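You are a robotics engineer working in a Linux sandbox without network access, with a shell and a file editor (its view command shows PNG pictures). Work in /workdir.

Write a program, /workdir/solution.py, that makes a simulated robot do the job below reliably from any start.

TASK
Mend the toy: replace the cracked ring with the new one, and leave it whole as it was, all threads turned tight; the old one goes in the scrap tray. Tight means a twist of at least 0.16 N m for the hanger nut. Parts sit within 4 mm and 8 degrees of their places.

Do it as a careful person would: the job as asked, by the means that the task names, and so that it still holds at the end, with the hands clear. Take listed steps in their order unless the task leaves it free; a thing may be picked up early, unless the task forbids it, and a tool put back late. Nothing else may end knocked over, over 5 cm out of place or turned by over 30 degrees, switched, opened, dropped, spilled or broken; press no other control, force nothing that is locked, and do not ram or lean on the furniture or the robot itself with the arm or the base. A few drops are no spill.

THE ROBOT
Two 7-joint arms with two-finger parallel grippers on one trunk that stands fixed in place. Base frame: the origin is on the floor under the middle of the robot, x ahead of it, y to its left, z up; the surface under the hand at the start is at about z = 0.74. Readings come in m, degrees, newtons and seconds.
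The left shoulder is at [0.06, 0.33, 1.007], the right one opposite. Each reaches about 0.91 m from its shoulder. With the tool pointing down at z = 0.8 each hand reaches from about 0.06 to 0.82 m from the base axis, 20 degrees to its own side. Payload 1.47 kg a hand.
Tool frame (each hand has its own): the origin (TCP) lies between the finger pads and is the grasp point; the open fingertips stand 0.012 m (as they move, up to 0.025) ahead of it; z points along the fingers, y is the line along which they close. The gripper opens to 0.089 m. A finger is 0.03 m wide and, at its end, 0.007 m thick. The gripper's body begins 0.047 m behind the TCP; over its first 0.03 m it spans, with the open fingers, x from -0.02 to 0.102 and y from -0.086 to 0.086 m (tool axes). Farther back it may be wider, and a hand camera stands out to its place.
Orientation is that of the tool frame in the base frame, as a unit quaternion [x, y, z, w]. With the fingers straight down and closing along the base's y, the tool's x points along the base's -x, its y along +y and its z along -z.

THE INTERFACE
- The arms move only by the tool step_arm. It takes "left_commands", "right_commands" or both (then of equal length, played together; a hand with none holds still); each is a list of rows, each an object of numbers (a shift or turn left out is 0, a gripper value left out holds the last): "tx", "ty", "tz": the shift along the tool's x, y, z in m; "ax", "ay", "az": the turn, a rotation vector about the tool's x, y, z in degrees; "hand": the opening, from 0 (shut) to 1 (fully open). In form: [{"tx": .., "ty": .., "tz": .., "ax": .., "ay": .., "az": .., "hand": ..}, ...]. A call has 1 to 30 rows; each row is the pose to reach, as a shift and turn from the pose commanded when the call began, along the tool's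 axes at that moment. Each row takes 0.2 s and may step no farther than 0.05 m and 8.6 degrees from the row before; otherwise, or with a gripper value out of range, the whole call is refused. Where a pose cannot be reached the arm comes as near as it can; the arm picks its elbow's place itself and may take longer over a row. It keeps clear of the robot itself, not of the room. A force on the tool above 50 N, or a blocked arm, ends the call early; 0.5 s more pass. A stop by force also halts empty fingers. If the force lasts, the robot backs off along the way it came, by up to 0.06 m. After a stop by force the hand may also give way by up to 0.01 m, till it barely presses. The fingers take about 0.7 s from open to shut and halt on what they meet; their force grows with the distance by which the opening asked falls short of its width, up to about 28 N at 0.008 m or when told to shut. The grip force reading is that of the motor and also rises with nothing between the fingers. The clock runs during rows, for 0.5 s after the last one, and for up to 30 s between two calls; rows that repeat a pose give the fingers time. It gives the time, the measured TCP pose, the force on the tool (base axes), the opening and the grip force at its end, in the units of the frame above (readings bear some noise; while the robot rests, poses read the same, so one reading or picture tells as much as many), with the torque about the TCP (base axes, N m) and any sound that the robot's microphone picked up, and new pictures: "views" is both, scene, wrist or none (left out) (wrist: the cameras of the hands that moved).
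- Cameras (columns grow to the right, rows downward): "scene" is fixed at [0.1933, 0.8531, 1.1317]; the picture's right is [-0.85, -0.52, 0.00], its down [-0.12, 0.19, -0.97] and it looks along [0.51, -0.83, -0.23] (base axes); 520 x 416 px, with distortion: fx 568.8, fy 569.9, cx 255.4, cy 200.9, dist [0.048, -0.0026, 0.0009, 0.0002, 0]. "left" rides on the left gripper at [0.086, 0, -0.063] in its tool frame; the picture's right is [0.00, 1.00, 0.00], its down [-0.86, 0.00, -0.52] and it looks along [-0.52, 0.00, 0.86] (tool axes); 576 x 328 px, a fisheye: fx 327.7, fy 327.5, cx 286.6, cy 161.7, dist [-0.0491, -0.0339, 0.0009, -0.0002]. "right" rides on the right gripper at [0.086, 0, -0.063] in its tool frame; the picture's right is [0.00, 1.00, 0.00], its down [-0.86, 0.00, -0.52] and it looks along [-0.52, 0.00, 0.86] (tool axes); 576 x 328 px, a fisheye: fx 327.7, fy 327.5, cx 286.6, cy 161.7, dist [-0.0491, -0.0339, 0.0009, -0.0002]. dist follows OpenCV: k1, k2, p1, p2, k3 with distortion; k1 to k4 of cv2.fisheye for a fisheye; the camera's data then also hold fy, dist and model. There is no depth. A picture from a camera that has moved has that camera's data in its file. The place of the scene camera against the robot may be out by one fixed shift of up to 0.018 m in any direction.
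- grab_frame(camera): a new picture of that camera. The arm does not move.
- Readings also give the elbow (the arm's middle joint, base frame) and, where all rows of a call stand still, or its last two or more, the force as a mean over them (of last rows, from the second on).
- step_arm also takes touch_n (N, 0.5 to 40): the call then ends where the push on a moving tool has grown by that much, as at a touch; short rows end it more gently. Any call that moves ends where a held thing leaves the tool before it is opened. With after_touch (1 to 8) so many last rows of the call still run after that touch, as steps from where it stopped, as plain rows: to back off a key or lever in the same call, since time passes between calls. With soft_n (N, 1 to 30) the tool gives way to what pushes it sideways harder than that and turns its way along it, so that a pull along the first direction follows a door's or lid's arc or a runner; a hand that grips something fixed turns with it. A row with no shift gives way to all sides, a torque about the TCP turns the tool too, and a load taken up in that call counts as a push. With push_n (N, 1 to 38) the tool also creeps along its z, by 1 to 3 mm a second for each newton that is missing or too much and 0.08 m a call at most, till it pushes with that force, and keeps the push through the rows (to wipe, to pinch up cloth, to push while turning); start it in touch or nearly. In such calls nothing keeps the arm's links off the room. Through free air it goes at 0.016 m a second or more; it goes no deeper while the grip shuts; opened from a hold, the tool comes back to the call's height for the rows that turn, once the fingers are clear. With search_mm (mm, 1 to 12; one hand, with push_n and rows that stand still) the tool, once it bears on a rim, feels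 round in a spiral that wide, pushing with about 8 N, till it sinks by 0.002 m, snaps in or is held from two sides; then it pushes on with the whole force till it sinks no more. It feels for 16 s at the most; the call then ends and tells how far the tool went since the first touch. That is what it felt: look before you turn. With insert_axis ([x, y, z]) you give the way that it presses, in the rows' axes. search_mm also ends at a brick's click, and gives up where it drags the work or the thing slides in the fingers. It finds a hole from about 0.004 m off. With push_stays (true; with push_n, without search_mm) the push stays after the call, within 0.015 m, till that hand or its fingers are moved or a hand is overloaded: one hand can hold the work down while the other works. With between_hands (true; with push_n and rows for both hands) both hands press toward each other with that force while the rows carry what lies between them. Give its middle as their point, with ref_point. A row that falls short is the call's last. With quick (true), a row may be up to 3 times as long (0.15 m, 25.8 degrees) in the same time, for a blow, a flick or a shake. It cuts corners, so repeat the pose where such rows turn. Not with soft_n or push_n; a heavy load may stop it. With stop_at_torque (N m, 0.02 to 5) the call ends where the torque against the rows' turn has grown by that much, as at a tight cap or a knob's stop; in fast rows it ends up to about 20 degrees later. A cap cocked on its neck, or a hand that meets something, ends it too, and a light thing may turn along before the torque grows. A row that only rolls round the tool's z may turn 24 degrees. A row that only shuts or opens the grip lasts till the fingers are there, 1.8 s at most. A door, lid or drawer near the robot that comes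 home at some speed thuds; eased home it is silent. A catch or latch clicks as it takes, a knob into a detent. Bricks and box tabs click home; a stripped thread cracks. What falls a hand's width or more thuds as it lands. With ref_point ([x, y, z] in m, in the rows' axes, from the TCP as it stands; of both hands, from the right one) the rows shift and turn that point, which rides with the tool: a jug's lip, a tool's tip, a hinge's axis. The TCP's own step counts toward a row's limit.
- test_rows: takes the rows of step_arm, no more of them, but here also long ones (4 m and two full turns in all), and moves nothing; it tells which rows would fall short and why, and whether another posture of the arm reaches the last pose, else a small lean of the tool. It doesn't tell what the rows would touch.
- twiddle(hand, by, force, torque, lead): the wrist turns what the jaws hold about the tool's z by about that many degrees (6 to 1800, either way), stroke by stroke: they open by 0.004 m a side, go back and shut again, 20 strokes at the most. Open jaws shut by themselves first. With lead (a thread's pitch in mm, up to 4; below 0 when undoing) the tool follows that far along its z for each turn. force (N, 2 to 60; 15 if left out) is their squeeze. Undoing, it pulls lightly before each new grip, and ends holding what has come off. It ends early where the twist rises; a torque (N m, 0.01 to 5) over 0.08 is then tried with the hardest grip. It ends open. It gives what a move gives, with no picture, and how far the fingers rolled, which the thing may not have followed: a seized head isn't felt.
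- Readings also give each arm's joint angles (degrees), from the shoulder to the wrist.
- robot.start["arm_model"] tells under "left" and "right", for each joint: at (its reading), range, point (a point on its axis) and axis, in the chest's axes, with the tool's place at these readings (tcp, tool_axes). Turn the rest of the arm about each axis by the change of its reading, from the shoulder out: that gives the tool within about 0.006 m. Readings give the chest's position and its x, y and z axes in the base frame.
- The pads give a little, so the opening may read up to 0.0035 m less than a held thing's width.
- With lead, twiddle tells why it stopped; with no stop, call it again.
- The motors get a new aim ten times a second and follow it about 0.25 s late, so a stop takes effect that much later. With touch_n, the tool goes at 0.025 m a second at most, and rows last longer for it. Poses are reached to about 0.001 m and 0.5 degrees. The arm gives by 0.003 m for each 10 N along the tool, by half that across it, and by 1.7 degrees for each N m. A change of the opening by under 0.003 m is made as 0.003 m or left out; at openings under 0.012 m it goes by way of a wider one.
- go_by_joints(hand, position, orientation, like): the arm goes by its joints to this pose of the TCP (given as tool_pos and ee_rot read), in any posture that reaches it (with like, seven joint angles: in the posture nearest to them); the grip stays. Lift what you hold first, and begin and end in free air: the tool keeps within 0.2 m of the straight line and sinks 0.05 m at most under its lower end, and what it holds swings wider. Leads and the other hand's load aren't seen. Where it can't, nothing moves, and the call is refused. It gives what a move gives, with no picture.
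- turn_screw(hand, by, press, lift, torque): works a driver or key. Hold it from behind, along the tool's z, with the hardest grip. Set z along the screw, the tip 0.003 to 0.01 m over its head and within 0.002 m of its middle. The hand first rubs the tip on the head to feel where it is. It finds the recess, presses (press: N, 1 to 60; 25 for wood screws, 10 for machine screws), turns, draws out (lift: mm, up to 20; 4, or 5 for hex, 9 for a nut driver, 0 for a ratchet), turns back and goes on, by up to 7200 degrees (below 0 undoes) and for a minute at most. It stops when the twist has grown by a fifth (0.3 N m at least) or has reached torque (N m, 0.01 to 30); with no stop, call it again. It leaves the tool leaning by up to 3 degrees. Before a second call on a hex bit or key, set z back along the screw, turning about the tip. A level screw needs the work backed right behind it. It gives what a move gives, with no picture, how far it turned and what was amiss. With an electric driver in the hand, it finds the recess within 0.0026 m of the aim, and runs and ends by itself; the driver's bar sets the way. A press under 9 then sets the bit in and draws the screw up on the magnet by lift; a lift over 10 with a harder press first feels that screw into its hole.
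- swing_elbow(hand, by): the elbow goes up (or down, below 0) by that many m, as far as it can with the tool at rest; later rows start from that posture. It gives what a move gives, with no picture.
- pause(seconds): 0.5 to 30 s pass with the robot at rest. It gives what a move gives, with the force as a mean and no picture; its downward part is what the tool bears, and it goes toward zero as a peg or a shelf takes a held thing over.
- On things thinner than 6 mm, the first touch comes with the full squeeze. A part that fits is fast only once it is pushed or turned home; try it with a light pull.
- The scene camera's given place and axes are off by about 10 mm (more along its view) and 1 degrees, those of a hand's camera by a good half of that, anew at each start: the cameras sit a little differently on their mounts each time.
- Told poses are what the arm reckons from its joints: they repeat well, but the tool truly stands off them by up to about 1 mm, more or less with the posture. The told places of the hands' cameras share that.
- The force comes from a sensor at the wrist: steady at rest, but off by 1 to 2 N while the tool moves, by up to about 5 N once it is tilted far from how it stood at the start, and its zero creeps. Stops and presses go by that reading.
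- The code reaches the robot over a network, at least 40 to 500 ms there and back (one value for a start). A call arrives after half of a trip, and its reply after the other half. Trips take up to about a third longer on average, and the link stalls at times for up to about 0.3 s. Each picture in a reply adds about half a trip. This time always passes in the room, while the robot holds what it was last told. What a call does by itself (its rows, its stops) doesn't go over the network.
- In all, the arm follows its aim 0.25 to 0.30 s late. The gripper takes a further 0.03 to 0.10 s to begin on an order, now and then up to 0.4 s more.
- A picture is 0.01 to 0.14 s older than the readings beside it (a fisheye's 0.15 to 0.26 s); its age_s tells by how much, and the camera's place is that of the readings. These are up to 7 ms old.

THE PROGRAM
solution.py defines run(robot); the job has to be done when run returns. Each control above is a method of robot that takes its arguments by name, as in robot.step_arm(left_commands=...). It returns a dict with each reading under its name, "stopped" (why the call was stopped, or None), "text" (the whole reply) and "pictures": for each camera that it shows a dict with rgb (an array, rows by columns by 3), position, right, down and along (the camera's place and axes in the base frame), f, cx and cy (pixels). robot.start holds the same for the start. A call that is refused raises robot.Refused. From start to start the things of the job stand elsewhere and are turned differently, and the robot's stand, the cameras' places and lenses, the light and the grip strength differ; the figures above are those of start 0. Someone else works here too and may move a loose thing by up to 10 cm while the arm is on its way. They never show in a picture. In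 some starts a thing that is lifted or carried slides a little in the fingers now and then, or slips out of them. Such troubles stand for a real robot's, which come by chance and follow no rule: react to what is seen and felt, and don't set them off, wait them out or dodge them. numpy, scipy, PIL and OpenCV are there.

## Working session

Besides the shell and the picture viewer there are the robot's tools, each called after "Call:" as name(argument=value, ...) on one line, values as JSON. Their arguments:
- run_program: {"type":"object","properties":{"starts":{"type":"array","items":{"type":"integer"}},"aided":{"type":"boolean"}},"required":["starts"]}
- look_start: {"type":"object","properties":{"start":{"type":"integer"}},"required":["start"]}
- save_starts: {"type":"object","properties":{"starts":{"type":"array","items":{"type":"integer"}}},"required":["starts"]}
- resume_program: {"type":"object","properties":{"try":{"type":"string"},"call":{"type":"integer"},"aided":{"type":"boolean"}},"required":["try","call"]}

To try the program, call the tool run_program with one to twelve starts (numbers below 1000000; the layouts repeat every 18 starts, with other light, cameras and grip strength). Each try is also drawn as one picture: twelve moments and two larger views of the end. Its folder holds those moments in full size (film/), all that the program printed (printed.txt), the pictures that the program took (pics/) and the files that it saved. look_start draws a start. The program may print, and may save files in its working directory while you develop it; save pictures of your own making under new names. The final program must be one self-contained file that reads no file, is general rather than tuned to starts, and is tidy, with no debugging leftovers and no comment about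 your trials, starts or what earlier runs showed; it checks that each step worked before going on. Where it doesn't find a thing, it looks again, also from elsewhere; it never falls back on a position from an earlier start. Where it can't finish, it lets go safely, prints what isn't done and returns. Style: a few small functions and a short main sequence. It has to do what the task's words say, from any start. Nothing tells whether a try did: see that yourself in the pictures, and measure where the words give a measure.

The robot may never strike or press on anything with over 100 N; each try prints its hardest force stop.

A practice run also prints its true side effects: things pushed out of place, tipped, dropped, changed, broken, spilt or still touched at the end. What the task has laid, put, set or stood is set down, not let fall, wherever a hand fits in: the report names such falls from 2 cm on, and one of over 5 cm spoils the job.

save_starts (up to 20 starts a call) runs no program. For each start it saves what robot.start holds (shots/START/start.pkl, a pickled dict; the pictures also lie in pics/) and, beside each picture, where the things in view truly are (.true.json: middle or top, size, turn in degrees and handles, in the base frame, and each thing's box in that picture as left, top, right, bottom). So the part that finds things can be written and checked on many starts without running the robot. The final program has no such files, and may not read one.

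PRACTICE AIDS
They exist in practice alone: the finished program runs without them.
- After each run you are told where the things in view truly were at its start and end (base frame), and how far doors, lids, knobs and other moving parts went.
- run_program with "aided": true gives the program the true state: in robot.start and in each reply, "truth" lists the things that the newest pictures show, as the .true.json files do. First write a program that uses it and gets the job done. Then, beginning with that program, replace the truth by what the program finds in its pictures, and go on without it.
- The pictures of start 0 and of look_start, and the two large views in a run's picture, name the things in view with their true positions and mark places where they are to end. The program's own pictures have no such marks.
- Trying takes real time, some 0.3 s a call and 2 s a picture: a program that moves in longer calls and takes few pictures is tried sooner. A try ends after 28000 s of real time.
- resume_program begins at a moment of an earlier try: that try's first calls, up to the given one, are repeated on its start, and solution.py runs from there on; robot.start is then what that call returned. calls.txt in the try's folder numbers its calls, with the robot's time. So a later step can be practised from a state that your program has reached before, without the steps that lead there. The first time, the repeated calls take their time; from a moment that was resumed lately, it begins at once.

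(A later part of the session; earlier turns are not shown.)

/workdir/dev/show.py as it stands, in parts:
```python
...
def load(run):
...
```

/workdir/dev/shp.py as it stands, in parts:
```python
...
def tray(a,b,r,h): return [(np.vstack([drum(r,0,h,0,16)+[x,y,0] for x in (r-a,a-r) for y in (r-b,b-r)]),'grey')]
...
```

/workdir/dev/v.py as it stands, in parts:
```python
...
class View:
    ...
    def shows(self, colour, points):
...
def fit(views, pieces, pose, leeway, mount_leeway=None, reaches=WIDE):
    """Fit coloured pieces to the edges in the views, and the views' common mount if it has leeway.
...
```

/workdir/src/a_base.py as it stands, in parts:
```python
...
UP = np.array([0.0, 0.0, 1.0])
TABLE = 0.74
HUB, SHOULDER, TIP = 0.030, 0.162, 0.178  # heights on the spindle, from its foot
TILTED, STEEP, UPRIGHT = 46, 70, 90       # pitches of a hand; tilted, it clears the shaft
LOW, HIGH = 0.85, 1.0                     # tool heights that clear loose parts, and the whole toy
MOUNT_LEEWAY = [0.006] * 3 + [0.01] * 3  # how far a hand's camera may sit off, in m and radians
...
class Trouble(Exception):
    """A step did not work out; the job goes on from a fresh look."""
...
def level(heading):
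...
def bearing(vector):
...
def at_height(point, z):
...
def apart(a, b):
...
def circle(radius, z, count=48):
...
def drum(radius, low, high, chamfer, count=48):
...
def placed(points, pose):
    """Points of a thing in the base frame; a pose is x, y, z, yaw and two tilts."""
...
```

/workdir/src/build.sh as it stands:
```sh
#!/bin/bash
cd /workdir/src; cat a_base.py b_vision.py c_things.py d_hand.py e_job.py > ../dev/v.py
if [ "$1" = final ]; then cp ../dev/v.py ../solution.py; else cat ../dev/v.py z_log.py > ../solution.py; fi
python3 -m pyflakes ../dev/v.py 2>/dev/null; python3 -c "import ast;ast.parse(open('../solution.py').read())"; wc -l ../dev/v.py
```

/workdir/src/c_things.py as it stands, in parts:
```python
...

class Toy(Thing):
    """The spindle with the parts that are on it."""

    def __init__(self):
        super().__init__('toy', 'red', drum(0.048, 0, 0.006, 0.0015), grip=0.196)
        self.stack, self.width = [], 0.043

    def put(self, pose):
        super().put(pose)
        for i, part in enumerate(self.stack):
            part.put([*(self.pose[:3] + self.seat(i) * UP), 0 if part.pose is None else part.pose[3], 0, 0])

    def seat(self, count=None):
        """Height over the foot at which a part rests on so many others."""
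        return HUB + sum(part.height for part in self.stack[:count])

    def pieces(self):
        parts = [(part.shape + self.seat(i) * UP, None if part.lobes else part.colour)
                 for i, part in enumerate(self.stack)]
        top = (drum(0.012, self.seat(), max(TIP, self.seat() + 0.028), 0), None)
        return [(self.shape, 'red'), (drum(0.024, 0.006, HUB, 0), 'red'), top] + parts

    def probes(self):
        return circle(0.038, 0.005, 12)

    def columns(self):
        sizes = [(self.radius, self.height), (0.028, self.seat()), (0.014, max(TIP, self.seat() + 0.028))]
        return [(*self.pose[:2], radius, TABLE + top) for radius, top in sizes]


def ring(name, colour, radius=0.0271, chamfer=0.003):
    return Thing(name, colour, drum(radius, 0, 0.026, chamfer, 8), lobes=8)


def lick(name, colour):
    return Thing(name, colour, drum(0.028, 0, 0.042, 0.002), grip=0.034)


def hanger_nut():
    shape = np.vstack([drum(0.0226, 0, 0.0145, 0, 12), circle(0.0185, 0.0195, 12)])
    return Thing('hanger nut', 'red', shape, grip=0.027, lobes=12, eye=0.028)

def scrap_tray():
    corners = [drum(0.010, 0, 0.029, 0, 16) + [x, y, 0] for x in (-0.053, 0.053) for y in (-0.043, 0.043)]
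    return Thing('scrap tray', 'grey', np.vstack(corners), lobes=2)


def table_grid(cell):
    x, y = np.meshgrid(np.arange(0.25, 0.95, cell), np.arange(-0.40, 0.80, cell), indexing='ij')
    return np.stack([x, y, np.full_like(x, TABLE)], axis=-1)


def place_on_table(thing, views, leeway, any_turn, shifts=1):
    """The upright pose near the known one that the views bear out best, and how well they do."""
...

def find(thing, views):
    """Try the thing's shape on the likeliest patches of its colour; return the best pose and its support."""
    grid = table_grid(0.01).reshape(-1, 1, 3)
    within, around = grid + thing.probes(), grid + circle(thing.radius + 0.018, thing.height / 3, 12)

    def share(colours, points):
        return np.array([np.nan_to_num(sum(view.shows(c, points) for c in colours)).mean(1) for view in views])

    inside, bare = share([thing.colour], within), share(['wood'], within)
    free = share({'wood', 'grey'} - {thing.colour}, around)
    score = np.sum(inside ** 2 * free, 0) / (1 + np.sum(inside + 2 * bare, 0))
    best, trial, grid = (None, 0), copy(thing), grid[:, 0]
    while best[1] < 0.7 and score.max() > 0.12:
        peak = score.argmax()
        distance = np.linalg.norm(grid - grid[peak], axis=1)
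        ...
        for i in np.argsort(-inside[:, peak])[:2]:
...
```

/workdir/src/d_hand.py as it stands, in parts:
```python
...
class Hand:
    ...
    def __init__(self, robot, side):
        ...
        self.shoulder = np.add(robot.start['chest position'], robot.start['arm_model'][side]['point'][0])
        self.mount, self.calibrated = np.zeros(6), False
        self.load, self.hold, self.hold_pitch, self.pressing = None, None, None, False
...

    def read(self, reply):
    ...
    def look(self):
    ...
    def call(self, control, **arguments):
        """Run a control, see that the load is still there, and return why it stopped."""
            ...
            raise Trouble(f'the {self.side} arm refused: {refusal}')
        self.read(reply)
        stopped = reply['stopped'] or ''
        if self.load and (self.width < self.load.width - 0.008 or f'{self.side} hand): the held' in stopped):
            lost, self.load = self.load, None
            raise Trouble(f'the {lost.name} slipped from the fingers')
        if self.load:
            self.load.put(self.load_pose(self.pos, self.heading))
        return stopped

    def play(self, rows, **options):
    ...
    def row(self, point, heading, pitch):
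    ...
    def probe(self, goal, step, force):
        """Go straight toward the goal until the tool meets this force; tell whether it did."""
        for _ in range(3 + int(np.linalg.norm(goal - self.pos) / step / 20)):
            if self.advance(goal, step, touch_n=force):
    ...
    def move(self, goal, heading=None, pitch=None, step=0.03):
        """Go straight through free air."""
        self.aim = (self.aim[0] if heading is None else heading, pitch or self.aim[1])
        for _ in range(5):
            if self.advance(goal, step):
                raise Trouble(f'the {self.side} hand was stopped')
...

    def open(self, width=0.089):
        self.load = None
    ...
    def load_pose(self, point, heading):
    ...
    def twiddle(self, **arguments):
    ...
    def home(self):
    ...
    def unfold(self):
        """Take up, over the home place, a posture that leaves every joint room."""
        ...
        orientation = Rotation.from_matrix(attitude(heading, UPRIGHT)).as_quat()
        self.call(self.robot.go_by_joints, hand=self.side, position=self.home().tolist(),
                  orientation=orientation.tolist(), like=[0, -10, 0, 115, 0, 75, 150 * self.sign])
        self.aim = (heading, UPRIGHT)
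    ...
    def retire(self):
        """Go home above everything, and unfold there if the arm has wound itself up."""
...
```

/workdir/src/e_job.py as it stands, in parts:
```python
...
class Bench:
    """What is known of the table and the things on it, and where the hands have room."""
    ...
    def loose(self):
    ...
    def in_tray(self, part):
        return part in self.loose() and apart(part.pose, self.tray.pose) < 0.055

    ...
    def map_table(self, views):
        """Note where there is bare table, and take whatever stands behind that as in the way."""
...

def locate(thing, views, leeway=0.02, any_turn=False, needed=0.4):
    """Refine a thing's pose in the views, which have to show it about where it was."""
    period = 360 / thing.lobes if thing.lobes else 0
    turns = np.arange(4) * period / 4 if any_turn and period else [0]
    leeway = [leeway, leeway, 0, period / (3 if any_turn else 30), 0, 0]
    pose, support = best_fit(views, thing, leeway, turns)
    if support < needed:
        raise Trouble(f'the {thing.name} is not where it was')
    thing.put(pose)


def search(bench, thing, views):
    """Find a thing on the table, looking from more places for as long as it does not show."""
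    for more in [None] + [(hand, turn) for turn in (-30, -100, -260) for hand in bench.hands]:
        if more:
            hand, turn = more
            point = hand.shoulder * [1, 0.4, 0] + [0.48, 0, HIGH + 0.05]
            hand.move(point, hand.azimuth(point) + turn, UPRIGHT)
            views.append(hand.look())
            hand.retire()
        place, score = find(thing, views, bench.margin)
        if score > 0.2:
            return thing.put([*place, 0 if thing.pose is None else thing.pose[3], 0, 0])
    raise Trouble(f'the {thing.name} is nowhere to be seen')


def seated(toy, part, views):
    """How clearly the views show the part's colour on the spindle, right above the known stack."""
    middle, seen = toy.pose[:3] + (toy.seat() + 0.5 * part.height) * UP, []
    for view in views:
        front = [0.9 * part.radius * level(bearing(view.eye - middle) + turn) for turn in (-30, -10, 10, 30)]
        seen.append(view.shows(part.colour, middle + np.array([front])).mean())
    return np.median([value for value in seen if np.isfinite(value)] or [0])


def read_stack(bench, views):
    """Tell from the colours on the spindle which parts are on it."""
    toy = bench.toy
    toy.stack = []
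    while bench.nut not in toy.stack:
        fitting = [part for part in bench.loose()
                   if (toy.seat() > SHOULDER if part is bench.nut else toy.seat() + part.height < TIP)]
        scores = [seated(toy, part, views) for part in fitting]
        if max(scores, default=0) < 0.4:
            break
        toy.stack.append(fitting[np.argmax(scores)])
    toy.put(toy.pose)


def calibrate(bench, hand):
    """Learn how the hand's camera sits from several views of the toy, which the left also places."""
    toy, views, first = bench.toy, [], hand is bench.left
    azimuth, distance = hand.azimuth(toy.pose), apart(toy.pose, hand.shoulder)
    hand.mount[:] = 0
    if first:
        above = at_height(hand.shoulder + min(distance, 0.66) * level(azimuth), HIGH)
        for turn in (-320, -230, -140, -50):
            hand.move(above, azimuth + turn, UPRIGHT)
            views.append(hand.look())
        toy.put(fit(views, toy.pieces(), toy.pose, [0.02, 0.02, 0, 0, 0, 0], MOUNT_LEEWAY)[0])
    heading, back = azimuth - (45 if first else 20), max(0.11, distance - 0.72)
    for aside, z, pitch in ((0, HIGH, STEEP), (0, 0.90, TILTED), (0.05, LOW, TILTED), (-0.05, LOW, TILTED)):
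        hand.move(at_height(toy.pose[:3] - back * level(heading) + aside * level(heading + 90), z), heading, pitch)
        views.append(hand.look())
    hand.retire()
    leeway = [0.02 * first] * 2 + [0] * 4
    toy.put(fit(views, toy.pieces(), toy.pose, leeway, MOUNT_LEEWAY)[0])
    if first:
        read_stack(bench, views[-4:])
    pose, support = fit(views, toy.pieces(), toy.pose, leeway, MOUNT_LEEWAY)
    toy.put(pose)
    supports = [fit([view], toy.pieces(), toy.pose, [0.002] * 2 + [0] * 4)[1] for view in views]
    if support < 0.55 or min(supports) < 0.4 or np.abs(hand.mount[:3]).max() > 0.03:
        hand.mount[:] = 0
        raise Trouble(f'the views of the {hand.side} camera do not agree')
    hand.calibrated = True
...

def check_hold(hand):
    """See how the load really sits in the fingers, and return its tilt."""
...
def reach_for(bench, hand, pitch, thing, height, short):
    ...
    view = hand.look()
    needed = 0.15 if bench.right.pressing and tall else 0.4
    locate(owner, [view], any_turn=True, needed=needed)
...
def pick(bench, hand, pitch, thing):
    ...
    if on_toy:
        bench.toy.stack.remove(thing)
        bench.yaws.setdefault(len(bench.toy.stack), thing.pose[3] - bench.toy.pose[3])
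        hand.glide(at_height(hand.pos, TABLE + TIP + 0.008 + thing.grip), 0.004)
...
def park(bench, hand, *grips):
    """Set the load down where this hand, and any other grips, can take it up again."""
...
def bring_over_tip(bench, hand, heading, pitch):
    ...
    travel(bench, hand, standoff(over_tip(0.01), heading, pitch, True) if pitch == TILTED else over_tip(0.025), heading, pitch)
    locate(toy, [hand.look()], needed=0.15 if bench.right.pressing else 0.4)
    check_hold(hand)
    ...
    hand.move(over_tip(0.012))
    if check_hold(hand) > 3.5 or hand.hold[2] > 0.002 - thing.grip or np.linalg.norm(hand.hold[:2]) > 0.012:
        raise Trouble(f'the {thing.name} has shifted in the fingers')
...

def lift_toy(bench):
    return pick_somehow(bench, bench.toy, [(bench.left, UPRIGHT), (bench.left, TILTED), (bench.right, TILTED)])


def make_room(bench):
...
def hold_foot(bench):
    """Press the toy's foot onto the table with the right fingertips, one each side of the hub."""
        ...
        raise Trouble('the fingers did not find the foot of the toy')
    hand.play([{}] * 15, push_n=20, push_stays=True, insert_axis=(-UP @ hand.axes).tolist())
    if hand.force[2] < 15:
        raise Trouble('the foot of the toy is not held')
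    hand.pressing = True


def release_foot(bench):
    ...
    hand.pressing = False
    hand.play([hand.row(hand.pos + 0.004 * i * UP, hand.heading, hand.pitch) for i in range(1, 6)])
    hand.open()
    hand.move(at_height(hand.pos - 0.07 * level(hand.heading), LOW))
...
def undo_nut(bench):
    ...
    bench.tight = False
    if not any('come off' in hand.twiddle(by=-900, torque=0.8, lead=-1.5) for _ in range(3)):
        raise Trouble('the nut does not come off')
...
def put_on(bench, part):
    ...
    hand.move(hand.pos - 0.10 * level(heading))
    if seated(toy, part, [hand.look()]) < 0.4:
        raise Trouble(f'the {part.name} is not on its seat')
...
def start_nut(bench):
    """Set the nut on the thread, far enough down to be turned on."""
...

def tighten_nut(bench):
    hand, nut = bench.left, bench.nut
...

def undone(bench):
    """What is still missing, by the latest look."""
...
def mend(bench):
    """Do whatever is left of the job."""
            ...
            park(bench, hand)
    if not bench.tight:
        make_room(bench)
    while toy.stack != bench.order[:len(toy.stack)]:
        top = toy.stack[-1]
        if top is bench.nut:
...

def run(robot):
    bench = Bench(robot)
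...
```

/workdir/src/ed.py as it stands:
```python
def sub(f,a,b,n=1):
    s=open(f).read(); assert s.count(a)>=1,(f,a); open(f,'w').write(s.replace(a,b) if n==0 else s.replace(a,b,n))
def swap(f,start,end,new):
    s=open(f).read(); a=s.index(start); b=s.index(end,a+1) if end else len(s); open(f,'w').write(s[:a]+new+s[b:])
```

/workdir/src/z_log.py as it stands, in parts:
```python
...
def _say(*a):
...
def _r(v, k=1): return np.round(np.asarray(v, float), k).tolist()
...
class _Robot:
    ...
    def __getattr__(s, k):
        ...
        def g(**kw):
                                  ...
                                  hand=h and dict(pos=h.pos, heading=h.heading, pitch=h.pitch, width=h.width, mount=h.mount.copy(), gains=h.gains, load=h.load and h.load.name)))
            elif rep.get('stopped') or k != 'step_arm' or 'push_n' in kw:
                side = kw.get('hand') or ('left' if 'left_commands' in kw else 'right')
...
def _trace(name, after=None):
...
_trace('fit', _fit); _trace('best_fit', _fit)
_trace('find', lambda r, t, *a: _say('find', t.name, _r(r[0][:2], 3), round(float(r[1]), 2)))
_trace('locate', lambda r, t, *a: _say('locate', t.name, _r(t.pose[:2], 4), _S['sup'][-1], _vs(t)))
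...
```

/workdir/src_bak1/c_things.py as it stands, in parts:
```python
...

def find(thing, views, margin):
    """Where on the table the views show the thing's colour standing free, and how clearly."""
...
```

```bash
cd /workdir/src && cat > p.py <<'E'
from ed import *
# ---- things
sub('c_things.py','def find(thing, views):','def find(thing, views, margin):')
sub('c_things.py',"""    grid = table_grid(0.01).reshape(-1, 1, 3)
    within,""","""    grid = table_grid(0.01)
    grid = (grid if margin is None else grid[margin > 0]).reshape(-1, 1, 3)
    within,""")
swap('c_things.py','class Toy(','def ring(','''class Toy(Thing):
    """The spindle with the parts that are on it; the top one may hang a gap above its seat."""

    def __init__(self):
        super().__init__('toy', 'red', drum(0.048, 0, 0.006, 0.0015), grip=0.196)
        self.stack, self.gap = [], 0

    def put(self, pose):
        super().put(pose)
        for i, part in enumerate(self.stack):
            part.put([*(self.pose[:3] + self.seat(i) * UP), 0 if part.pose is None else part.pose[3], 0, 0])

    def seat(self, count=None):
        """Height over the foot at which a part rests on so many others."""
        below = self.stack[:count]
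        return HUB + sum(part.height for part in below) + self.gap * (len(below) >= len(self.stack) - 1)

    def top(self):
        return max(TIP, self.seat() + sum(part.eye for part in self.stack))

    def pieces(self):
        parts = [(part.shape + self.seat(i) * UP, None if part.lobes else part.colour)
                 for i, part in enumerate(self.stack)]
        shaft = (drum(0.012, self.seat(), self.top() + 0.003, 0), None)
        return [(self.shape, 'red'), (drum(0.024, 0.006, HUB, 0), 'red'), shaft] + parts

    def probes(self):
        return circle(0.038, 0.005, 12)

    def columns(self):
        sizes = [(self.radius, self.height), (0.028, self.seat()), (0.014, self.top())]
        return [(*self.pose[:2], radius, TABLE + top) for radius, top in sizes]


class Tray(Thing):
    """The scrap tray, of which only the walls are in the way."""

    def __init__(self):
        corners = [drum(0.010, 0, 0.029, 0, 16) + [x, y, 0] for x in (-0.053, 0.053) for y in (-0.043, 0.043)]
        super().__init__('scrap tray', 'grey', np.vstack(corners), lobes=2)

    def columns(self):
        rim = circle(1, 0, 40)
        rim = rim / np.abs(rim).max(1, keepdims=True) * [0.061, 0.051, 0]
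        return [(x, y, 0.007, TABLE + self.height) for x, y, _ in placed(rim, self.pose)]


''')
swap('c_things.py','def scrap_tray(','def table_grid(','')
sub('e_job.py','scrap_tray()','Tray()')
sub('e_job.py','self.tray.pose) < 0.055','self.tray.pose) < 0.04')
# ---- hand
sub('d_hand.py',"""        if self.load:
            self.load.put(self.load_pose(self.pos, self.heading))
        return stopped
""","""        if self.load:
            self.load.put(self.load_pose(self.pos, self.heading))
        return '' if 'left the tool' in stopped else stopped  # fingers that only press can set that off
""")
sub('d_hand.py','for _ in range(3 + int(np.linalg.norm(goal','for _ in range(6 + int(np.linalg.norm(goal')
sub('d_hand.py','for _ in range(5):\n            if self.advance','for _ in range(7):\n            if self.advance')
sub('d_hand.py',"""    def open(self, width""","""    def steady(self):
        \"\"\"Wait until the fingers have come to rest.\"\"\"
        for _ in range(10):
            width, torque = self.width, self.torque
            self.call(self.robot.pause, seconds=2)
            if abs(self.width - width) < 0.0003 and np.allclose(self.torque, torque, atol=0.04):
                return

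    def open(self, width""")
sub('d_hand.py',"""        self.read(reply)
        stopped =""","""        self.read(reply)
        self.rolled += reply.get('fingers rolled', 0)
        stopped =""")
sub('d_hand.py',"self.mount, self.calibrated = np.zeros(6), False","self.mount, self.calibrated, self.rolled = np.zeros(6), False, 0")
sub('d_hand.py',"""        self.call(self.robot.go_by_joints, hand=self.side, position=self.home().tolist(),
""","""        self.call(self.robot.go_by_joints, hand=self.side, position=self.home().tolist(),
""")
# ---- looking
swap('e_job.py','def locate(','def read_stack(','''def locate(thing, views, leeway=0.02, any_turn=False, needed=0.4):
    """Refine a thing's pose in the views, which have to show it about where it was."""
    pose, support = place_on_table(thing, views, leeway, any_turn, shifts=6)
    if support < needed:
        raise Trouble(f'the {thing.name} is not where it was')
    thing.put(pose)


def search(bench, thing, views):
    """Find a thing on the table, looking from more places for as long as it does not show clearly."""
    for hand, turn in [(hand, turn) for turn in (-30, -100, -260) for hand in bench.hands] + [(None, 0)]:
        pose, support = find(thing, views, bench.margin)
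        if support > (0.6 if hand else 0.5):
            return thing.put(pose)
        if hand:
            point = hand.shoulder * [1, 0.4, 0] + [0.48, 0, HIGH + 0.05]
            hand.move(point, hand.azimuth(point) + turn, UPRIGHT)
            views.append(hand.look())
            hand.retire()
    raise Trouble(f'the {thing.name} is nowhere to be seen')


def view_toy(hand, toy, aside=0, z=HIGH, pitch=STEEP):
    heading = hand.azimuth(toy.pose) - (45 if hand.side == 'left' else 20)
    back = max(0.11, apart(toy.pose, hand.shoulder) - 0.72)
    hand.move(at_height(toy.pose[:3] - back * level(heading) + aside * level(heading + 90), z), heading, pitch)
    return hand.look()


def seated(toy, part, views, seat):
    """How clearly the views show the part's colour on the spindle, standing at this height."""
    middle, seen = toy.pose[:3] + (seat + 0.5 * part.height) * UP, [0]
    for view in views:
        front = [0.9 * part.radius * level(bearing(view.eye - middle) + turn) for turn in (-30, -10, 10, 30)]
        seen.append(view.shows(part.colour, middle + np.array([front])).mean())
    return np.nanmax(seen)


''')
swap('e_job.py','def read_stack(','def check_hold(','''def read_stack(bench, views):
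    """Tell from the colours on the spindle which parts are on it."""
    toy = bench.toy
    toy.stack, toy.gap = [], 0
    while bench.nut not in toy.stack:
        fitting = [part for part in bench.loose()
                   if (toy.seat() > SHOULDER if part is bench.nut else toy.seat() + part.height < TIP)]
        scores = [seated(toy, part, views, toy.seat()) for part in fitting]
        if max(scores, default=0) < 0.5:
            break
        toy.stack.append(fitting[np.argmax(scores)])
    for part in bench.loose():
        if toy.seat() < SHOULDER and part is not bench.nut and seated(toy, part, views[-1:], SHOULDER) > 0.7:
            toy.gap = SHOULDER - toy.seat()
            toy.stack.append(part)
    toy.put(toy.pose)


def calibrate(bench, hand):
    """Learn how the hand's camera sits from several views of the toy, which the left also places."""
    toy, views, first = bench.toy, [], hand is bench.left
    hand.mount[:] = 0
    if first:
        azimuth, distance = hand.azimuth(toy.pose), apart(toy.pose, hand.shoulder)
        above = at_height(hand.shoulder + min(distance, 0.66) * level(azimuth), HIGH)
        for turn in (-320, -230, -140, -50):
            hand.move(above, azimuth + turn, UPRIGHT)
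            views.append(hand.look())
        toy.put(fit(views, toy.pieces(), toy.pose, [0.02, 0.02, 0, 0, 0, 0], MOUNT_LEEWAY)[0])
    for aside, z, pitch in ((0, HIGH, STEEP), (0, 0.90, TILTED), (0.05, LOW, TILTED), (-0.05, LOW, TILTED)):
        views.append(view_toy(hand, toy, aside, z, pitch))
    hand.retire()
    leeway = [0.02 * first] * 2 + [0] * 4
    toy.put(fit(views, toy.pieces(), toy.pose, leeway, MOUNT_LEEWAY)[0])
    if first:
        read_stack(bench, views[-4:-2])
    pose, support = fit(views, toy.pieces(), toy.pose, leeway, MOUNT_LEEWAY)
    toy.put(pose)
    supports = [fit([view], toy.pieces(), toy.pose, [0.002] * 2 + [0] * 4)[1] for view in views]
    if support < 0.55 or min(supports) < 0.4 or np.abs(hand.mount[:3]).max() > 0.03:
        hand.mount[:] = 0
        raise Trouble(f'the views of the {hand.side} camera do not agree')
    hand.calibrated = True
    return views


def survey(bench):
    """Take the hands out of the way and find everything afresh."""
    toy = bench.toy
    for hand in bench.hands:
        if hand.pressing:
            release_foot(bench)
        if not hand.load:
            hand.open()
        hand.retire()
    views = [hand.look() for hand in bench.hands]
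    toy.stack, toy.gap = [], 0
    search(bench, toy, views)
    if bench.left.calibrated:
        hand = bench.right if bench.left.load else bench.left
        views.append(view_toy(hand, toy))
        hand.retire()
        locate(toy, views[-1:])
        read_stack(bench, views)
    for hand in bench.hands:
        if not hand.calibrated:
            views += [view for view in calibrate(bench, hand) if view.eye[2] > HIGH]
    if bench.order is None and bench.loose() != [bench.new]:
        raise Trouble('the parts of the toy cannot be made out')
    bench.order = bench.order or [bench.new if part is bench.cracked else part for part in toy.stack]
    for thing in [bench.tray] + bench.loose():
        search(bench, thing, views)
    if bench.margin is None:
        bench.map_table(views)


''')
sub('e_job.py','needed = 0.15 if bench.right.pressing and tall else 0.4','needed = 0.3 if bench.right.pressing and tall else 0.4')
sub('e_job.py','needed=0.15 if bench.right.pressing else 0.4','needed=0.3 if bench.right.pressing else 0.4')
sub('e_job.py',"if check_hold(hand) > 3.5 or hand.hold[2]","limit = 6 if thing is bench.nut else 3.5\n    if check_hold(hand) > limit or hand.hold[2]")
sub('e_job.py',"""        bench.toy.stack.remove(thing)
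        bench.yaws""","""        bench.toy.stack, bench.toy.gap = bench.toy.stack[:-1], 0
        bench.yaws""")
sub('e_job.py',"if seated(toy, part, [hand.look()]) < 0.4:","if seated(toy, part, [hand.look()], toy.seat()) < 0.4:")
sub('e_job.py',"""def lift_toy(bench):
""","""def lift_toy(bench):
    \"\"\"Pick the toy by its nut, or else by the spindle's tip.\"\"\"
    bench.toy.width = bench.nut.width if bench.nut in bench.toy.stack else 0.010
""")
sub('e_job.py',"""    hand.play([{}] * 15, push_n=20, push_stays=True, insert_axis=(-UP @ hand.axes).tolist())
    if hand.force[2] < 15:
        raise Trouble('the foot of the toy is not held')
    hand.pressing = True
""","""    touched, hand.pressing = hand.pos, True
    hand.play([{}] * 15, push_n=20, push_stays=True, insert_axis=(-UP @ hand.axes).tolist())
    hand.steady()
    if hand.force[2] < 12:
        raise Trouble('the foot of the toy is not held')
    bench.toy.put(bench.toy.pose + [*(hand.pos - touched)[:2], 0, 0, 0, 0])
""")
sub('e_job.py',"""    hand.play([hand.row(hand.pos + 0.004 * i * UP, hand.heading, hand.pitch) for i in range(1, 6)])
""","""    hand.move(hand.pos + 0.015 * UP, step=0.004)
""")
sub('e_job.py',"lead=-1.5) for _ in range(3))","lead=-1.5) for _ in range(6))")
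swap('e_job.py','def tighten_nut(','def undone(','''def felt_twist(hand):
    """Grip the nut and turn on by single degrees; return the twist that it bears."""
    zero = hand.torque[2]
    hand.play([{'hand': 0.0}] * 3)
    for _ in range(15):
        hand.play([{'az': 1}] * 2)
        if hand.torque[2] - zero >= TIGHT:
            break
    twist = hand.torque[2] - zero
    hand.open()
    return twist


def tighten_nut(bench):
    hand = bench.left
    hold_foot(bench)
    start_nut(bench)
    hand.rolled = 0
    if not any('twist' in hand.twiddle(by=720, torque=TIGHT, lead=PITCH) for _ in range(7)):
        raise Trouble('the nut does not get tight')
    if hand.rolled < 1000:
        raise Trouble('the nut jams before its seat')
    twist = felt_twist(hand)
    if twist < TIGHT:
        raise Trouble(f'the nut holds only {twist:.2f} N m')
    bench.tight = True
    hand.retire()
    release_foot(bench)


''')
sub('e_job.py',"lead=-1.5","lead=-PITCH")
sub('a_base.py',"TILTED, STEEP","PITCH, TIGHT = 1.5, 0.25                  # the nut's thread in mm, and the twist to give it in N m\nTILTED, STEEP")
sub('e_job.py',"""    while toy.stack != bench.order[:len(toy.stack)]:
""","""    while toy.gap or toy.stack != bench.order[:len(toy.stack)] or (bench.nut in toy.stack and not bench.tight):
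""")
sub('e_job.py',"""    if not bench.tight:
        tighten_nut(bench)""","""    if bench.nut not in toy.stack:
        tighten_nut(bench)""")
swap('e_job.py','def run(',None,'''def let_go(bench):
    """Stand down whatever is still held, and take the hands away."""
    for hand in bench.hands:
        with suppress(Trouble):
            if hand.load:
                park(bench, hand)
        with suppress(Trouble):
            if hand.pressing:
                release_foot(bench)
            if hand.load:
                hand.move(hand.pos, pitch=hand.hold_pitch)
                hand.probe(at_height(hand.pos, TABLE), 0.004, 3)
            hand.open()
            hand.retire()


def run(robot):
    bench = Bench(robot)
    for hand in reversed(bench.hands):
        with suppress(Trouble):
            hand.unfold()
    for _ in range(14):
        try:
            survey(bench)
            if not undone(bench):
                print('The toy is mended.')
                return
            mend(bench)
        except Trouble as trouble:
            print(f'Looking again: {trouble}.')
    let_go(bench)
    print('Not done:', '; '.join(undone(bench) or ['the last look at the toy']))
''')
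sub('z_log.py',"_trace('find', lambda r, t, *a: _say('find', t.name, _r(r[0][:2], 3), round(float(r[1]), 2)))","_trace('find', lambda r, t, *a: _say('find', t.name, r[0] is not None and _r(r[0], 3), round(float(r[1]), 2)))\n_trace('felt_twist', lambda r, h: _say('twist', round(r, 2), h.rolled))")
sub('z_log.py',"elif rep.get('stopped') or k != 'step_arm' or","elif k == 'pause': _say('pause', rep['right_gripper_width'], rep['right_torque'], rep['right_contact_force'])\n            elif rep.get('stopped') or k != 'step_arm' or")
E
python3 p.py && ./build.sh; grep -n "twiddle" ../runs/016_start45/log.txt | cut -c1-220; cat > /tmp/e.py <<'E'
import pickle
s=pickle.load(open('/workdir/shots/0/start.pkl','rb')); print([k for k in s])
E
python3 /tmp/e.py
```

```text
1095 ../dev/v.py
27:  64  198.5    * twiddle left  [0.6257, 0.285, 0.9369] [0.2, -0.2, 0.2] 0.0648 -710.0 5
28:  65  271.1    * twiddle left it has come off its thread and is still held [0.6256, 0.285, 0.9471] [0.1, -0.1, -0.2] 0.0436 -900.0 6
175: 374  985.2    * twiddle left  [0.6269, 0.2847, 0.9365] [0.0, -0.2, -0.3] 0.0643 720.0 5
176: 375 1044.1    * twiddle left the twist at the wrist rose to the torque asked for [0.6273, 0.2854, 0.934] [-0.1, -0.1, -0.1] 0.0643 710.0 7
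['stopped', 'text', 'time_s', 'left_tool_pos', 'left_ee_rot', 'left_contact_force', 'left_torque', 'left_gripper_width', 'left_gripper_force', 'left_joint angles', 'left_elbow', 'right_tool_pos', 'right_ee_rot', 'right_contact_force', 'right_torque', 'right_gripper_width', 'right_gripper_force', 'right_joint angles', 'right_elbow', 'chest position', 'chest axes', 'pictures', 'arm_model']
```

Call:
run_program(starts=[1,3,6,7,8,10,13,14,15], aided=true)

```text
start 1: the program ran to its end; ended at 1057 s after 409 calls; force stops 0; side effects: none; picture: runs/019_start1/film.png
truly, at the start (base frame, m): toy spindle middle [0.607, 0.185, 0.829], turned -87.0 degrees; ring middle [0.628, 0.026, 0.753], turned 129.0 degrees; pink salt lick middle [0.607, 0.185, 0.817], turned -87.0 degrees; yellow roller middle [0.607, 0.185, 0.851], turned -87.0 degrees; brown molasses lick middle [0.607, 0.185, 0.885], turned -87.0 degrees; hanger nut middle [0.607, 0.185, 0.93], turned -87.0 degrees; cracked ring middle [0.607, 0.185, 0.783], turned -87.0 degrees; toy scrap top [0.725, -0.2, 0.744], turned -90.0 degrees
truly, at the end (base frame, m): toy spindle middle [0.613, 0.192, 0.829], turned -85.0 degrees; ring middle [0.613, 0.192, 0.783], turned 139.0 degrees; pink salt lick middle [0.613, 0.191, 0.817], turned -84.0 degrees; yellow roller middle [0.613, 0.193, 0.851], turned -82.0 degrees; brown molasses lick middle [0.614, 0.193, 0.885], turned -85.0 degrees; hanger nut middle [0.613, 0.192, 0.93], turned 86.0 degrees; cracked ring middle [0.727, -0.2, 0.757], turned -103.0 degrees; toy scrap top [0.725, -0.2, 0.744], turned -90.0 degrees; scrap tray middle [0.725, -0.2, 0.755], turned -90.0 degrees
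The toy is mended.

start 3: the program ran to its end; ended at 1134 s after 407 calls; force stops 0; side effects: none; picture: runs/019_start3/film.png
truly, at the start (base frame, m): toy spindle middle [0.667, 0.176, 0.829], turned -173.0 degrees; ring middle [0.53, 0.039, 0.753], turned 133.0 degrees; pink salt lick middle [0.667, 0.176, 0.817], turned -173.0 degrees; yellow roller middle [0.667, 0.176, 0.851], turned -173.0 degrees; brown molasses lick middle [0.667, 0.176, 0.885], turned -173.0 degrees; hanger nut middle [0.667, 0.176, 0.93], turned -173.0 degrees; cracked ring middle [0.667, 0.176, 0.783], turned -173.0 degrees; toy scrap top [0.675, -0.05, 0.744], turned -90.0 degrees
truly, at the end (base frame, m): toy spindle middle [0.675, 0.189, 0.829], turned -171.0 degrees; ring middle [0.675, 0.189, 0.783], turned 144.0 degrees; pink salt lick middle [0.676, 0.189, 0.817], turned -171.0 degrees; yellow roller middle [0.675, 0.188, 0.851], turned -174.0 degrees; brown molasses lick middle [0.675, 0.189, 0.885], turned -172.0 degrees; hanger nut middle [0.675, 0.189, 0.93], turned -171.0 degrees; cracked ring middle [0.676, -0.05, 0.757], turned 174.0 degrees; toy scrap top [0.676, -0.05, 0.744], turned -90.0 degrees
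The toy is mended.

start 6: the program ran to its end; ended at 1663 s after 672 calls; force stops 0; side effects: none; picture: runs/019_start6/film.png
truly, at the start (base frame, m): toy spindle middle [0.616, 0.139, 0.829], turned -125.0 degrees; ring middle [0.679, 0.288, 0.753], turned -112.0 degrees; pink salt lick middle [0.616, 0.139, 0.817], turned -125.0 degrees; yellow roller middle [0.616, 0.139, 0.851], turned -125.0 degrees; brown molasses lick middle [0.616, 0.139, 0.885], turned -125.0 degrees; hanger nut middle [0.616, 0.139, 0.93], turned -125.0 degrees; cracked ring middle [0.616, 0.139, 0.783], turned -125.0 degrees; toy scrap top [0.675, -0.05, 0.744], turned -90.0 degrees
truly, at the end (base frame, m): toy spindle middle [0.619, 0.141, 0.829], turned -125.0 degrees; ring middle [0.618, 0.141, 0.783], turned -129.0 degrees; pink salt lick middle [0.631, -0.548, 0.768], turned -89.0 degrees; yellow roller middle [0.51, 0.719, 0.753], turned -88.0 degrees; brown molasses lick middle [0.47, 0.02, 0.761], turned -144.0 degrees; hanger nut middle [0.509, 0.319, 0.763], turned 51.0 degrees; cracked ring middle [0.677, -0.05, 0.757], turned -129.0 degrees; toy scrap top [0.675, -0.05, 0.744], turned -90.0 degrees
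Looking again: the pink lick slipped from the fingers.
Looking again: the pink lick is not where it was.
Looking again: the pink lick is not where it was.
Looking again: the pink lick is nowhere to be seen.
Looking again: the pink lick is nowhere to be seen.
Looking again: the pink lick is not where it was.
Looking again: the pink lick is not where it was.
Looking again: the pink lick is not where it was.
Looking again: the pink lick is not where it was.
Looking again: the pink lick is not where it was.
Looking again: the pink lick is nowhere to be seen.
Looking again: the pink lick is not where it was.
Looking again: the pink lick is not where it was.
Looking again: the pink lick is not where it was.
Not done: the toy is not whole; the nut is not tight

start 7: the program ran to its end; ended at 1176 s after 420 calls; force stops 0; side effects: none; picture: runs/019_start7/film.png
truly, at the start (base frame, m): toy spindle middle [0.572, 0.119, 0.829], turned -82.0 degrees; ring middle [0.543, -0.061, 0.753], turned -44.0 degrees; pink salt lick middle [0.572, 0.119, 0.817], turned -82.0 degrees; yellow roller middle [0.572, 0.119, 0.851], turned -82.0 degrees; brown molasses lick middle [0.572, 0.119, 0.885], turned -82.0 degrees; hanger nut middle [0.572, 0.119, 0.93], turned -82.0 degrees; cracked ring middle [0.572, 0.119, 0.783], turned -82.0 degrees; toy scrap top [0.675, -0.2, 0.744], turned -90.0 degrees
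truly, at the end (base frame, m): toy spindle middle [0.58, 0.132, 0.829], turned -80.0 degrees; ring middle [0.58, 0.131, 0.783], turned -77.0 degrees; pink salt lick middle [0.58, 0.131, 0.817], turned -80.0 degrees; yellow roller middle [0.58, 0.131, 0.851], turned -79.0 degrees; brown molasses lick middle [0.58, 0.132, 0.885], turned -79.0 degrees; hanger nut middle [0.58, 0.132, 0.93], turned 81.0 degrees; cracked ring middle [0.677, -0.2, 0.757], turned -89.0 degrees; toy scrap top [0.675, -0.2, 0.744], turned -90.0 degrees; scrap tray middle [0.675, -0.2, 0.755], turned -90.0 degrees
The toy is mended.

start 8: the program ran to its end; ended at 1664 s after 659 calls; force stops 1, the hardest at 67 N; side effects: none; picture: runs/019_start8/film.png
truly, at the start (base frame, m): toy spindle middle [0.543, 0.232, 0.829], turned -59.0 degrees; ring middle [0.594, 0.117, 0.753], turned -3.0 degrees; pink salt lick middle [0.543, 0.232, 0.817], turned -59.0 degrees; yellow roller middle [0.543, 0.232, 0.851], turned -59.0 degrees; brown molasses lick middle [0.543, 0.232, 0.885], turned -59.0 degrees; hanger nut middle [0.543, 0.232, 0.93], turned -59.0 degrees; cracked ring middle [0.543, 0.232, 0.783], turned -59.0 degrees; toy scrap top [0.625, -0.1, 0.744], turned -90.0 degrees
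truly, at the end (base frame, m): toy spindle middle [0.543, 0.235, 0.829], turned -59.0 degrees; ring middle [0.706, 0.055, 0.767], turned -135.0 degrees; pink salt lick middle [0.63, 0.441, 0.761], turned -15.0 degrees; yellow roller middle [0.41, 0.1, 0.753], turned -84.0 degrees; brown molasses lick middle [0.431, 0.6, 0.761], turned -12.0 degrees; hanger nut middle [0.452, 0.402, 0.763], turned 114.0 degrees; cracked ring middle [0.637, -0.118, 0.765], turned 74.0 degrees; toy scrap top [0.625, -0.086, 0.744], turned -90.0 degrees; scrap tray middle [0.625, -0.086, 0.755], turned -90.0 degrees
Looking again: the new ring has shifted in the fingers.
Looking again: the right hand has no room at the cracked ring.
Looking again: the fingers did not close on the new ring.
Looking again: the right hand has no room at the cracked ring.
Looking again: the new ring is not where it was.
Looking again: the new ring is not where it was.
Looking again: the new ring is not where it was.
Looking again: the right hand has no room at the cracked ring.
Looking again: the right hand has no room at the cracked ring.
Looking again: the cracked ring is not where it was.
Looking again: the new ring is not where it was.
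Looking again: the new ring is not where it was.
Looking again: the new ring is not where it was.
Looking again: the right hand has no room at the cracked ring.
Not done: the toy is not whole; the nut is not tight

start 10: the program ran to its end; ended at 882 s after 396 calls; force stops 0; side effects: none; picture: runs/019_start10/film.png
truly, at the start (base frame, m): toy spindle middle [0.558, 0.191, 0.829], turned -115.0 degrees; ring middle [0.56, 0.403, 0.753], turned 97.0 degrees; pink salt lick middle [0.558, 0.191, 0.817], turned -115.0 degrees; yellow roller middle [0.558, 0.191, 0.851], turned -115.0 degrees; brown molasses lick middle [0.558, 0.191, 0.885], turned -115.0 degrees; hanger nut middle [0.558, 0.191, 0.93], turned -115.0 degrees; cracked ring middle [0.558, 0.191, 0.783], turned -115.0 degrees; toy scrap top [0.625, -0.05, 0.744], turned -90.0 degrees; scrap tray middle [0.625, -0.05, 0.755], turned -90.0 degrees
truly, at the end (base frame, m): toy spindle middle [0.564, 0.193, 0.829], turned -115.0 degrees; ring middle [0.564, 0.194, 0.783], turned -117.0 degrees; pink salt lick middle [0.754, 0.19, 0.761], turned -140.0 degrees; yellow roller middle [0.41, 0.08, 0.753], turned -133.0 degrees; brown molasses lick middle [0.409, 0.3, 0.761], turned -115.0 degrees; hanger nut middle [0.688, 0.32, 0.763], turned 58.0 degrees; cracked ring middle [0.627, -0.049, 0.757], turned -125.0 degrees; toy scrap top [0.625, -0.05, 0.744], turned -90.0 degrees; scrap tray middle [0.625, -0.05, 0.755], turned -90.0 degrees
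Looking again: the pink lick is not where it was.
Looking again: the left hand has no room at the pink lick.
Looking again: the left hand has no room at the pink lick.
Looking again: the left hand has no room at the pink lick.
Looking again: the left hand has no room at the pink lick.
Looking again: the left hand has no room at the pink lick.
Looking again: the left hand has no room at the pink lick.
Looking again: the left hand has no room at the pink lick.
Looking again: the left hand has no room at the pink lick.
Looking again: the left hand has no room at the pink lick.
Looking again: the left hand has no room at the pink lick.
Looking again: the left hand has no room at the pink lick.
Looking again: the left hand has no room at the pink lick.
Looking again: the left hand has no room at the pink lick.
Not done: the toy is not whole; the nut is not tight

start 13: the program ran to its end; ended at 978 s after 382 calls; force stops 0; side effects: none; picture: runs/019_start13/film.png
truly, at the start (base frame, m): toy spindle middle [0.678, 0.191, 0.829], turned -79.0 degrees; ring middle [0.616, 0.047, 0.753], turned 45.0 degrees; pink salt lick middle [0.678, 0.191, 0.817], turned -79.0 degrees; yellow roller middle [0.678, 0.191, 0.851], turned -79.0 degrees; brown molasses lick middle [0.678, 0.191, 0.885], turned -79.0 degrees; hanger nut middle [0.678, 0.191, 0.93], turned -79.0 degrees; cracked ring middle [0.678, 0.191, 0.783], turned -79.0 degrees; toy scrap top [0.725, -0.2, 0.744], turned -90.0 degrees
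truly, at the end (base frame, m): toy spindle middle [0.685, 0.2, 0.829], turned -77.0 degrees; ring middle [0.685, 0.2, 0.783], turned 65.0 degrees; pink salt lick middle [0.686, 0.199, 0.817], turned -77.0 degrees; yellow roller middle [0.686, 0.2, 0.851], turned -80.0 degrees; brown molasses lick middle [0.686, 0.2, 0.885], turned -77.0 degrees; hanger nut middle [0.685, 0.2, 0.93], turned -83.0 degrees; cracked ring middle [0.727, -0.199, 0.757], turned -101.0 degrees; toy scrap top [0.725, -0.2, 0.744], turned -90.0 degrees; scrap tray middle [0.725, -0.2, 0.755], turned -90.0 degrees
The toy is mended.

start 14: the program ran to its end; ended at 1051 s after 413 calls; force stops 0; side effects: none; picture: runs/019_start14/film.png
truly, at the start (base frame, m): toy spindle middle [0.551, 0.247, 0.829], turned -99.0 degrees; ring middle [0.499, 0.056, 0.753], turned 125.0 degrees; pink salt lick middle [0.551, 0.247, 0.817], turned -99.0 degrees; yellow roller middle [0.551, 0.247, 0.851], turned -99.0 degrees; brown molasses lick middle [0.551, 0.247, 0.885], turned -99.0 degrees; hanger nut middle [0.551, 0.247, 0.93], turned -99.0 degrees; cracked ring middle [0.551, 0.247, 0.783], turned -99.0 degrees; toy scrap top [0.675, -0.15, 0.744], turned -90.0 degrees
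truly, at the end (base frame, m): toy spindle middle [0.552, 0.256, 0.829], turned -95.0 degrees; ring middle [0.551, 0.256, 0.783], turned 131.0 degrees; pink salt lick middle [0.552, 0.256, 0.817], turned -95.0 degrees; yellow roller middle [0.552, 0.256, 0.851], turned -94.0 degrees; brown molasses lick middle [0.552, 0.256, 0.885], turned -94.0 degrees; hanger nut middle [0.552, 0.256, 0.93], turned 75.0 degrees; cracked ring middle [0.677, -0.149, 0.757], turned -113.0 degrees; toy scrap top [0.675, -0.15, 0.744], turned -90.0 degrees; scrap tray middle [0.675, -0.15, 0.755], turned -90.0 degrees
The toy is mended.

start 15: the program ran to its end; ended at 1009 s after 399 calls; force stops 0; side effects: none; picture: runs/019_start15/film.png
truly, at the start (base frame, m): toy spindle middle [0.532, 0.185, 0.829], turned -80.0 degrees; ring middle [0.714, 0.162, 0.753], turned -25.0 degrees; pink salt lick middle [0.532, 0.185, 0.817], turned -80.0 degrees; yellow roller middle [0.532, 0.185, 0.851], turned -80.0 degrees; brown molasses lick middle [0.532, 0.185, 0.885], turned -80.0 degrees; hanger nut middle [0.532, 0.185, 0.93], turned -80.0 degrees; cracked ring middle [0.532, 0.185, 0.783], turned -80.0 degrees; toy scrap top [0.586, -0.117, 0.744], turned -115.0 degrees; scrap tray middle [0.586, -0.117, 0.755], turned -115.0 degrees
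truly, at the end (base frame, m): toy spindle middle [0.535, 0.187, 0.829], turned -80.0 degrees; ring middle [0.535, 0.187, 0.783], turned -31.0 degrees; pink salt lick middle [0.535, 0.186, 0.817], turned -80.0 degrees; yellow roller middle [0.535, 0.187, 0.851], turned -80.0 degrees; brown molasses lick middle [0.535, 0.187, 0.885], turned -80.0 degrees; hanger nut middle [0.535, 0.187, 0.93], turned 91.0 degrees; cracked ring middle [0.587, -0.119, 0.757], turned -118.0 degrees; toy scrap top [0.586, -0.117, 0.744], turned -116.0 degrees; scrap tray middle [0.586, -0.117, 0.755], turned -116.0 degrees
The toy is mended.
```

```bash
cd /workdir/dev && echo == 6; grep -n -m1 -B9 -A14 "TROUBLE" ../runs/019_start6/log.txt | cut -d- -f2- | sed 's/  */ /g' | cut -c1-200; echo == 10;  grep -m1 -B5 -A16 "TROUBLE" ../runs/019_start10/log.txt | sed 's/  */ /g'| cut -c1-170
```

```text
== 6
 140 426.8 travel l [0.559, 0.225, 1.0] -55 70 [5, -3, 1, 119, 19, 52, 121]
 142 428.2 locate toy [0.619, 0.141] 0.8 err [0.0, -1.0, -0.0] yaw 125 true yaw -125.0 tilt 0
 145 438.1 travel l [0.565, 0.217, 0.85] -54 46 [8, 11, -2, 133, 83, 32, 58]
 146 438.1 locate toy [0.6183, 0.1413] 0.87 err [-0.7, -0.7, -0.0] yaw 125 true yaw -125.0 tilt 0
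 152 450.1 ~ toy spindle ([0.62, 0.144, 0.829], -124.0, 0) -> ([0.618, 0.141, 0.829], -125.0, 0)
 155 460.3 park left
 155 460.3 set_down left [0.51, -0.16, 0.74] -103.4
 157 465.3 * step_arm left stopped in row 14 (left hand): the held thing left the tool; the commanded pose is now the meas [0.5116, -0.1562, 0.968] [-1.2, -0.3, 0.0] 0.0 
 157 465.3 SOUND ['heard: thud']
18.0, 1.0, 117.0, 0.0, 81.0, -150.0]]
 157 465.3 survey
 158 466.9 ~ pink salt lick ([0.651, -0.275, 0.77], 121.0, 86) -> ([0.631, -0.548, 0.768], -89.0, 90)
 164 475.3 find toy [0.617, 0.141, 0.74, 0.0, 0.0, 0.0] 0.87
 167 481.1 locate toy [0.6194, 0.1391] 0.67 err [1.4, -1.9, -0.0] yaw 125 true yaw -125.0 tilt 0
 167 481.1 stack ['pale']
 167 481.1 find scrap tray [0.676, -0.051, 0.74, 89.788, 0.0, 0.0] 0.73
 167 481.1 find new ring [0.678, 0.288, 0.74, 23.913, 0.0, 0.0] 0.92
 167 481.1 find pink lick False 0.0
 170 488.3 find pink lick False 0.0
 173 493.1 find pink lick False 0.0
 176 501.5 find pink lick [0.471, 0.02, 0.74, 0.0, 0.0, 0.0] 0.5
 179 507.6 find pink lick [0.471, 0.02, 0.74, 0.0, 0.0, 0.0] 0.5
 184 526.7 find pink lick [0.471, 0.02, 0.74, 0.0, 0.0, 0.0] 0.5
 189 542.9 find pink lick [0.471, 0.02, 0.74, 0.0, 0.0, 0.0] 0.51
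== 10
 253 672.7 reach_for left 46 pink lick 0.034 0.003
 254 675.9 travel l [0.692, 0.196, 0.998] -69 70 [2, 27, 6, 79, 16, 65, 112]
 256 676.9 locate pink lick [0.7309, 0.1007] 0.9 err [1.9, 0.7, 0.0] yaw 115 true yaw -133.0 tilt 0
 260 687.7 ~ pink salt lick ([0.729, 0.1, 0.761], -133.0, 0) -> ([0.751, 0.179, 0.761], -140.0, 0)
 260 687.7 travel l [0.715, 0.141, 0.85] -69 46 [-6, 39, 18, 93, 50, 37, 80]
 261 687.7 TROUBLE locate the pink lick is not where it was support [0.0, 0.0, 0.0, 0.01] [[-6.0, 39.0, 18.0, 93.0, 50.0, 37.0, 80.0], [12.0, -18.0, -3.0, 117.0, -1.0, 81
 261 687.7 survey
 262 688.9 ~ pink salt lick ([0.751, 0.179, 0.761], -140.0, 0) -> ([0.754, 0.19, 0.761], -140.0, 0)
 268 697.6 find toy [0.564, 0.193, 0.74, 0.0, 0.0, 0.0] 0.79
 271 703.0 locate toy [0.5657, 0.1941] 0.72 err [1.7, 1.1, -0.0] yaw 115 true yaw -115.0 tilt 0
 271 703.0 stack ['green']
 271 703.0 find scrap tray [0.627, -0.05, 0.74, 89.295, 0.0, 0.0] 0.76
 271 703.0 find cracked ring [0.631, -0.056, 0.74, 13.02, 0.0, 0.0] 0.75
 271 703.0 find pink lick [0.756, 0.19, 0.74, 0.0, 0.0, 0.0] 0.84
 271 703.0 find yellow roller [0.412, 0.08, 0.74, 5.729, 0.0, 0.0] 0.91
 271 703.0 find brown lick [0.41, 0.3, 0.74, 0.0, 0.0, 0.0] 0.73
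 271 703.0 find hanger nut [0.689, 0.319, 0.74, -10.852, 0.0, 0.0] 0.83
 271 703.0 mend
 271 703.0 make_room
 271 703.0 put_on pink lick
 272 708.1 pick left 90 pink lick
 272 708.1 reach_for left 90 pink lick 0.034 0
```

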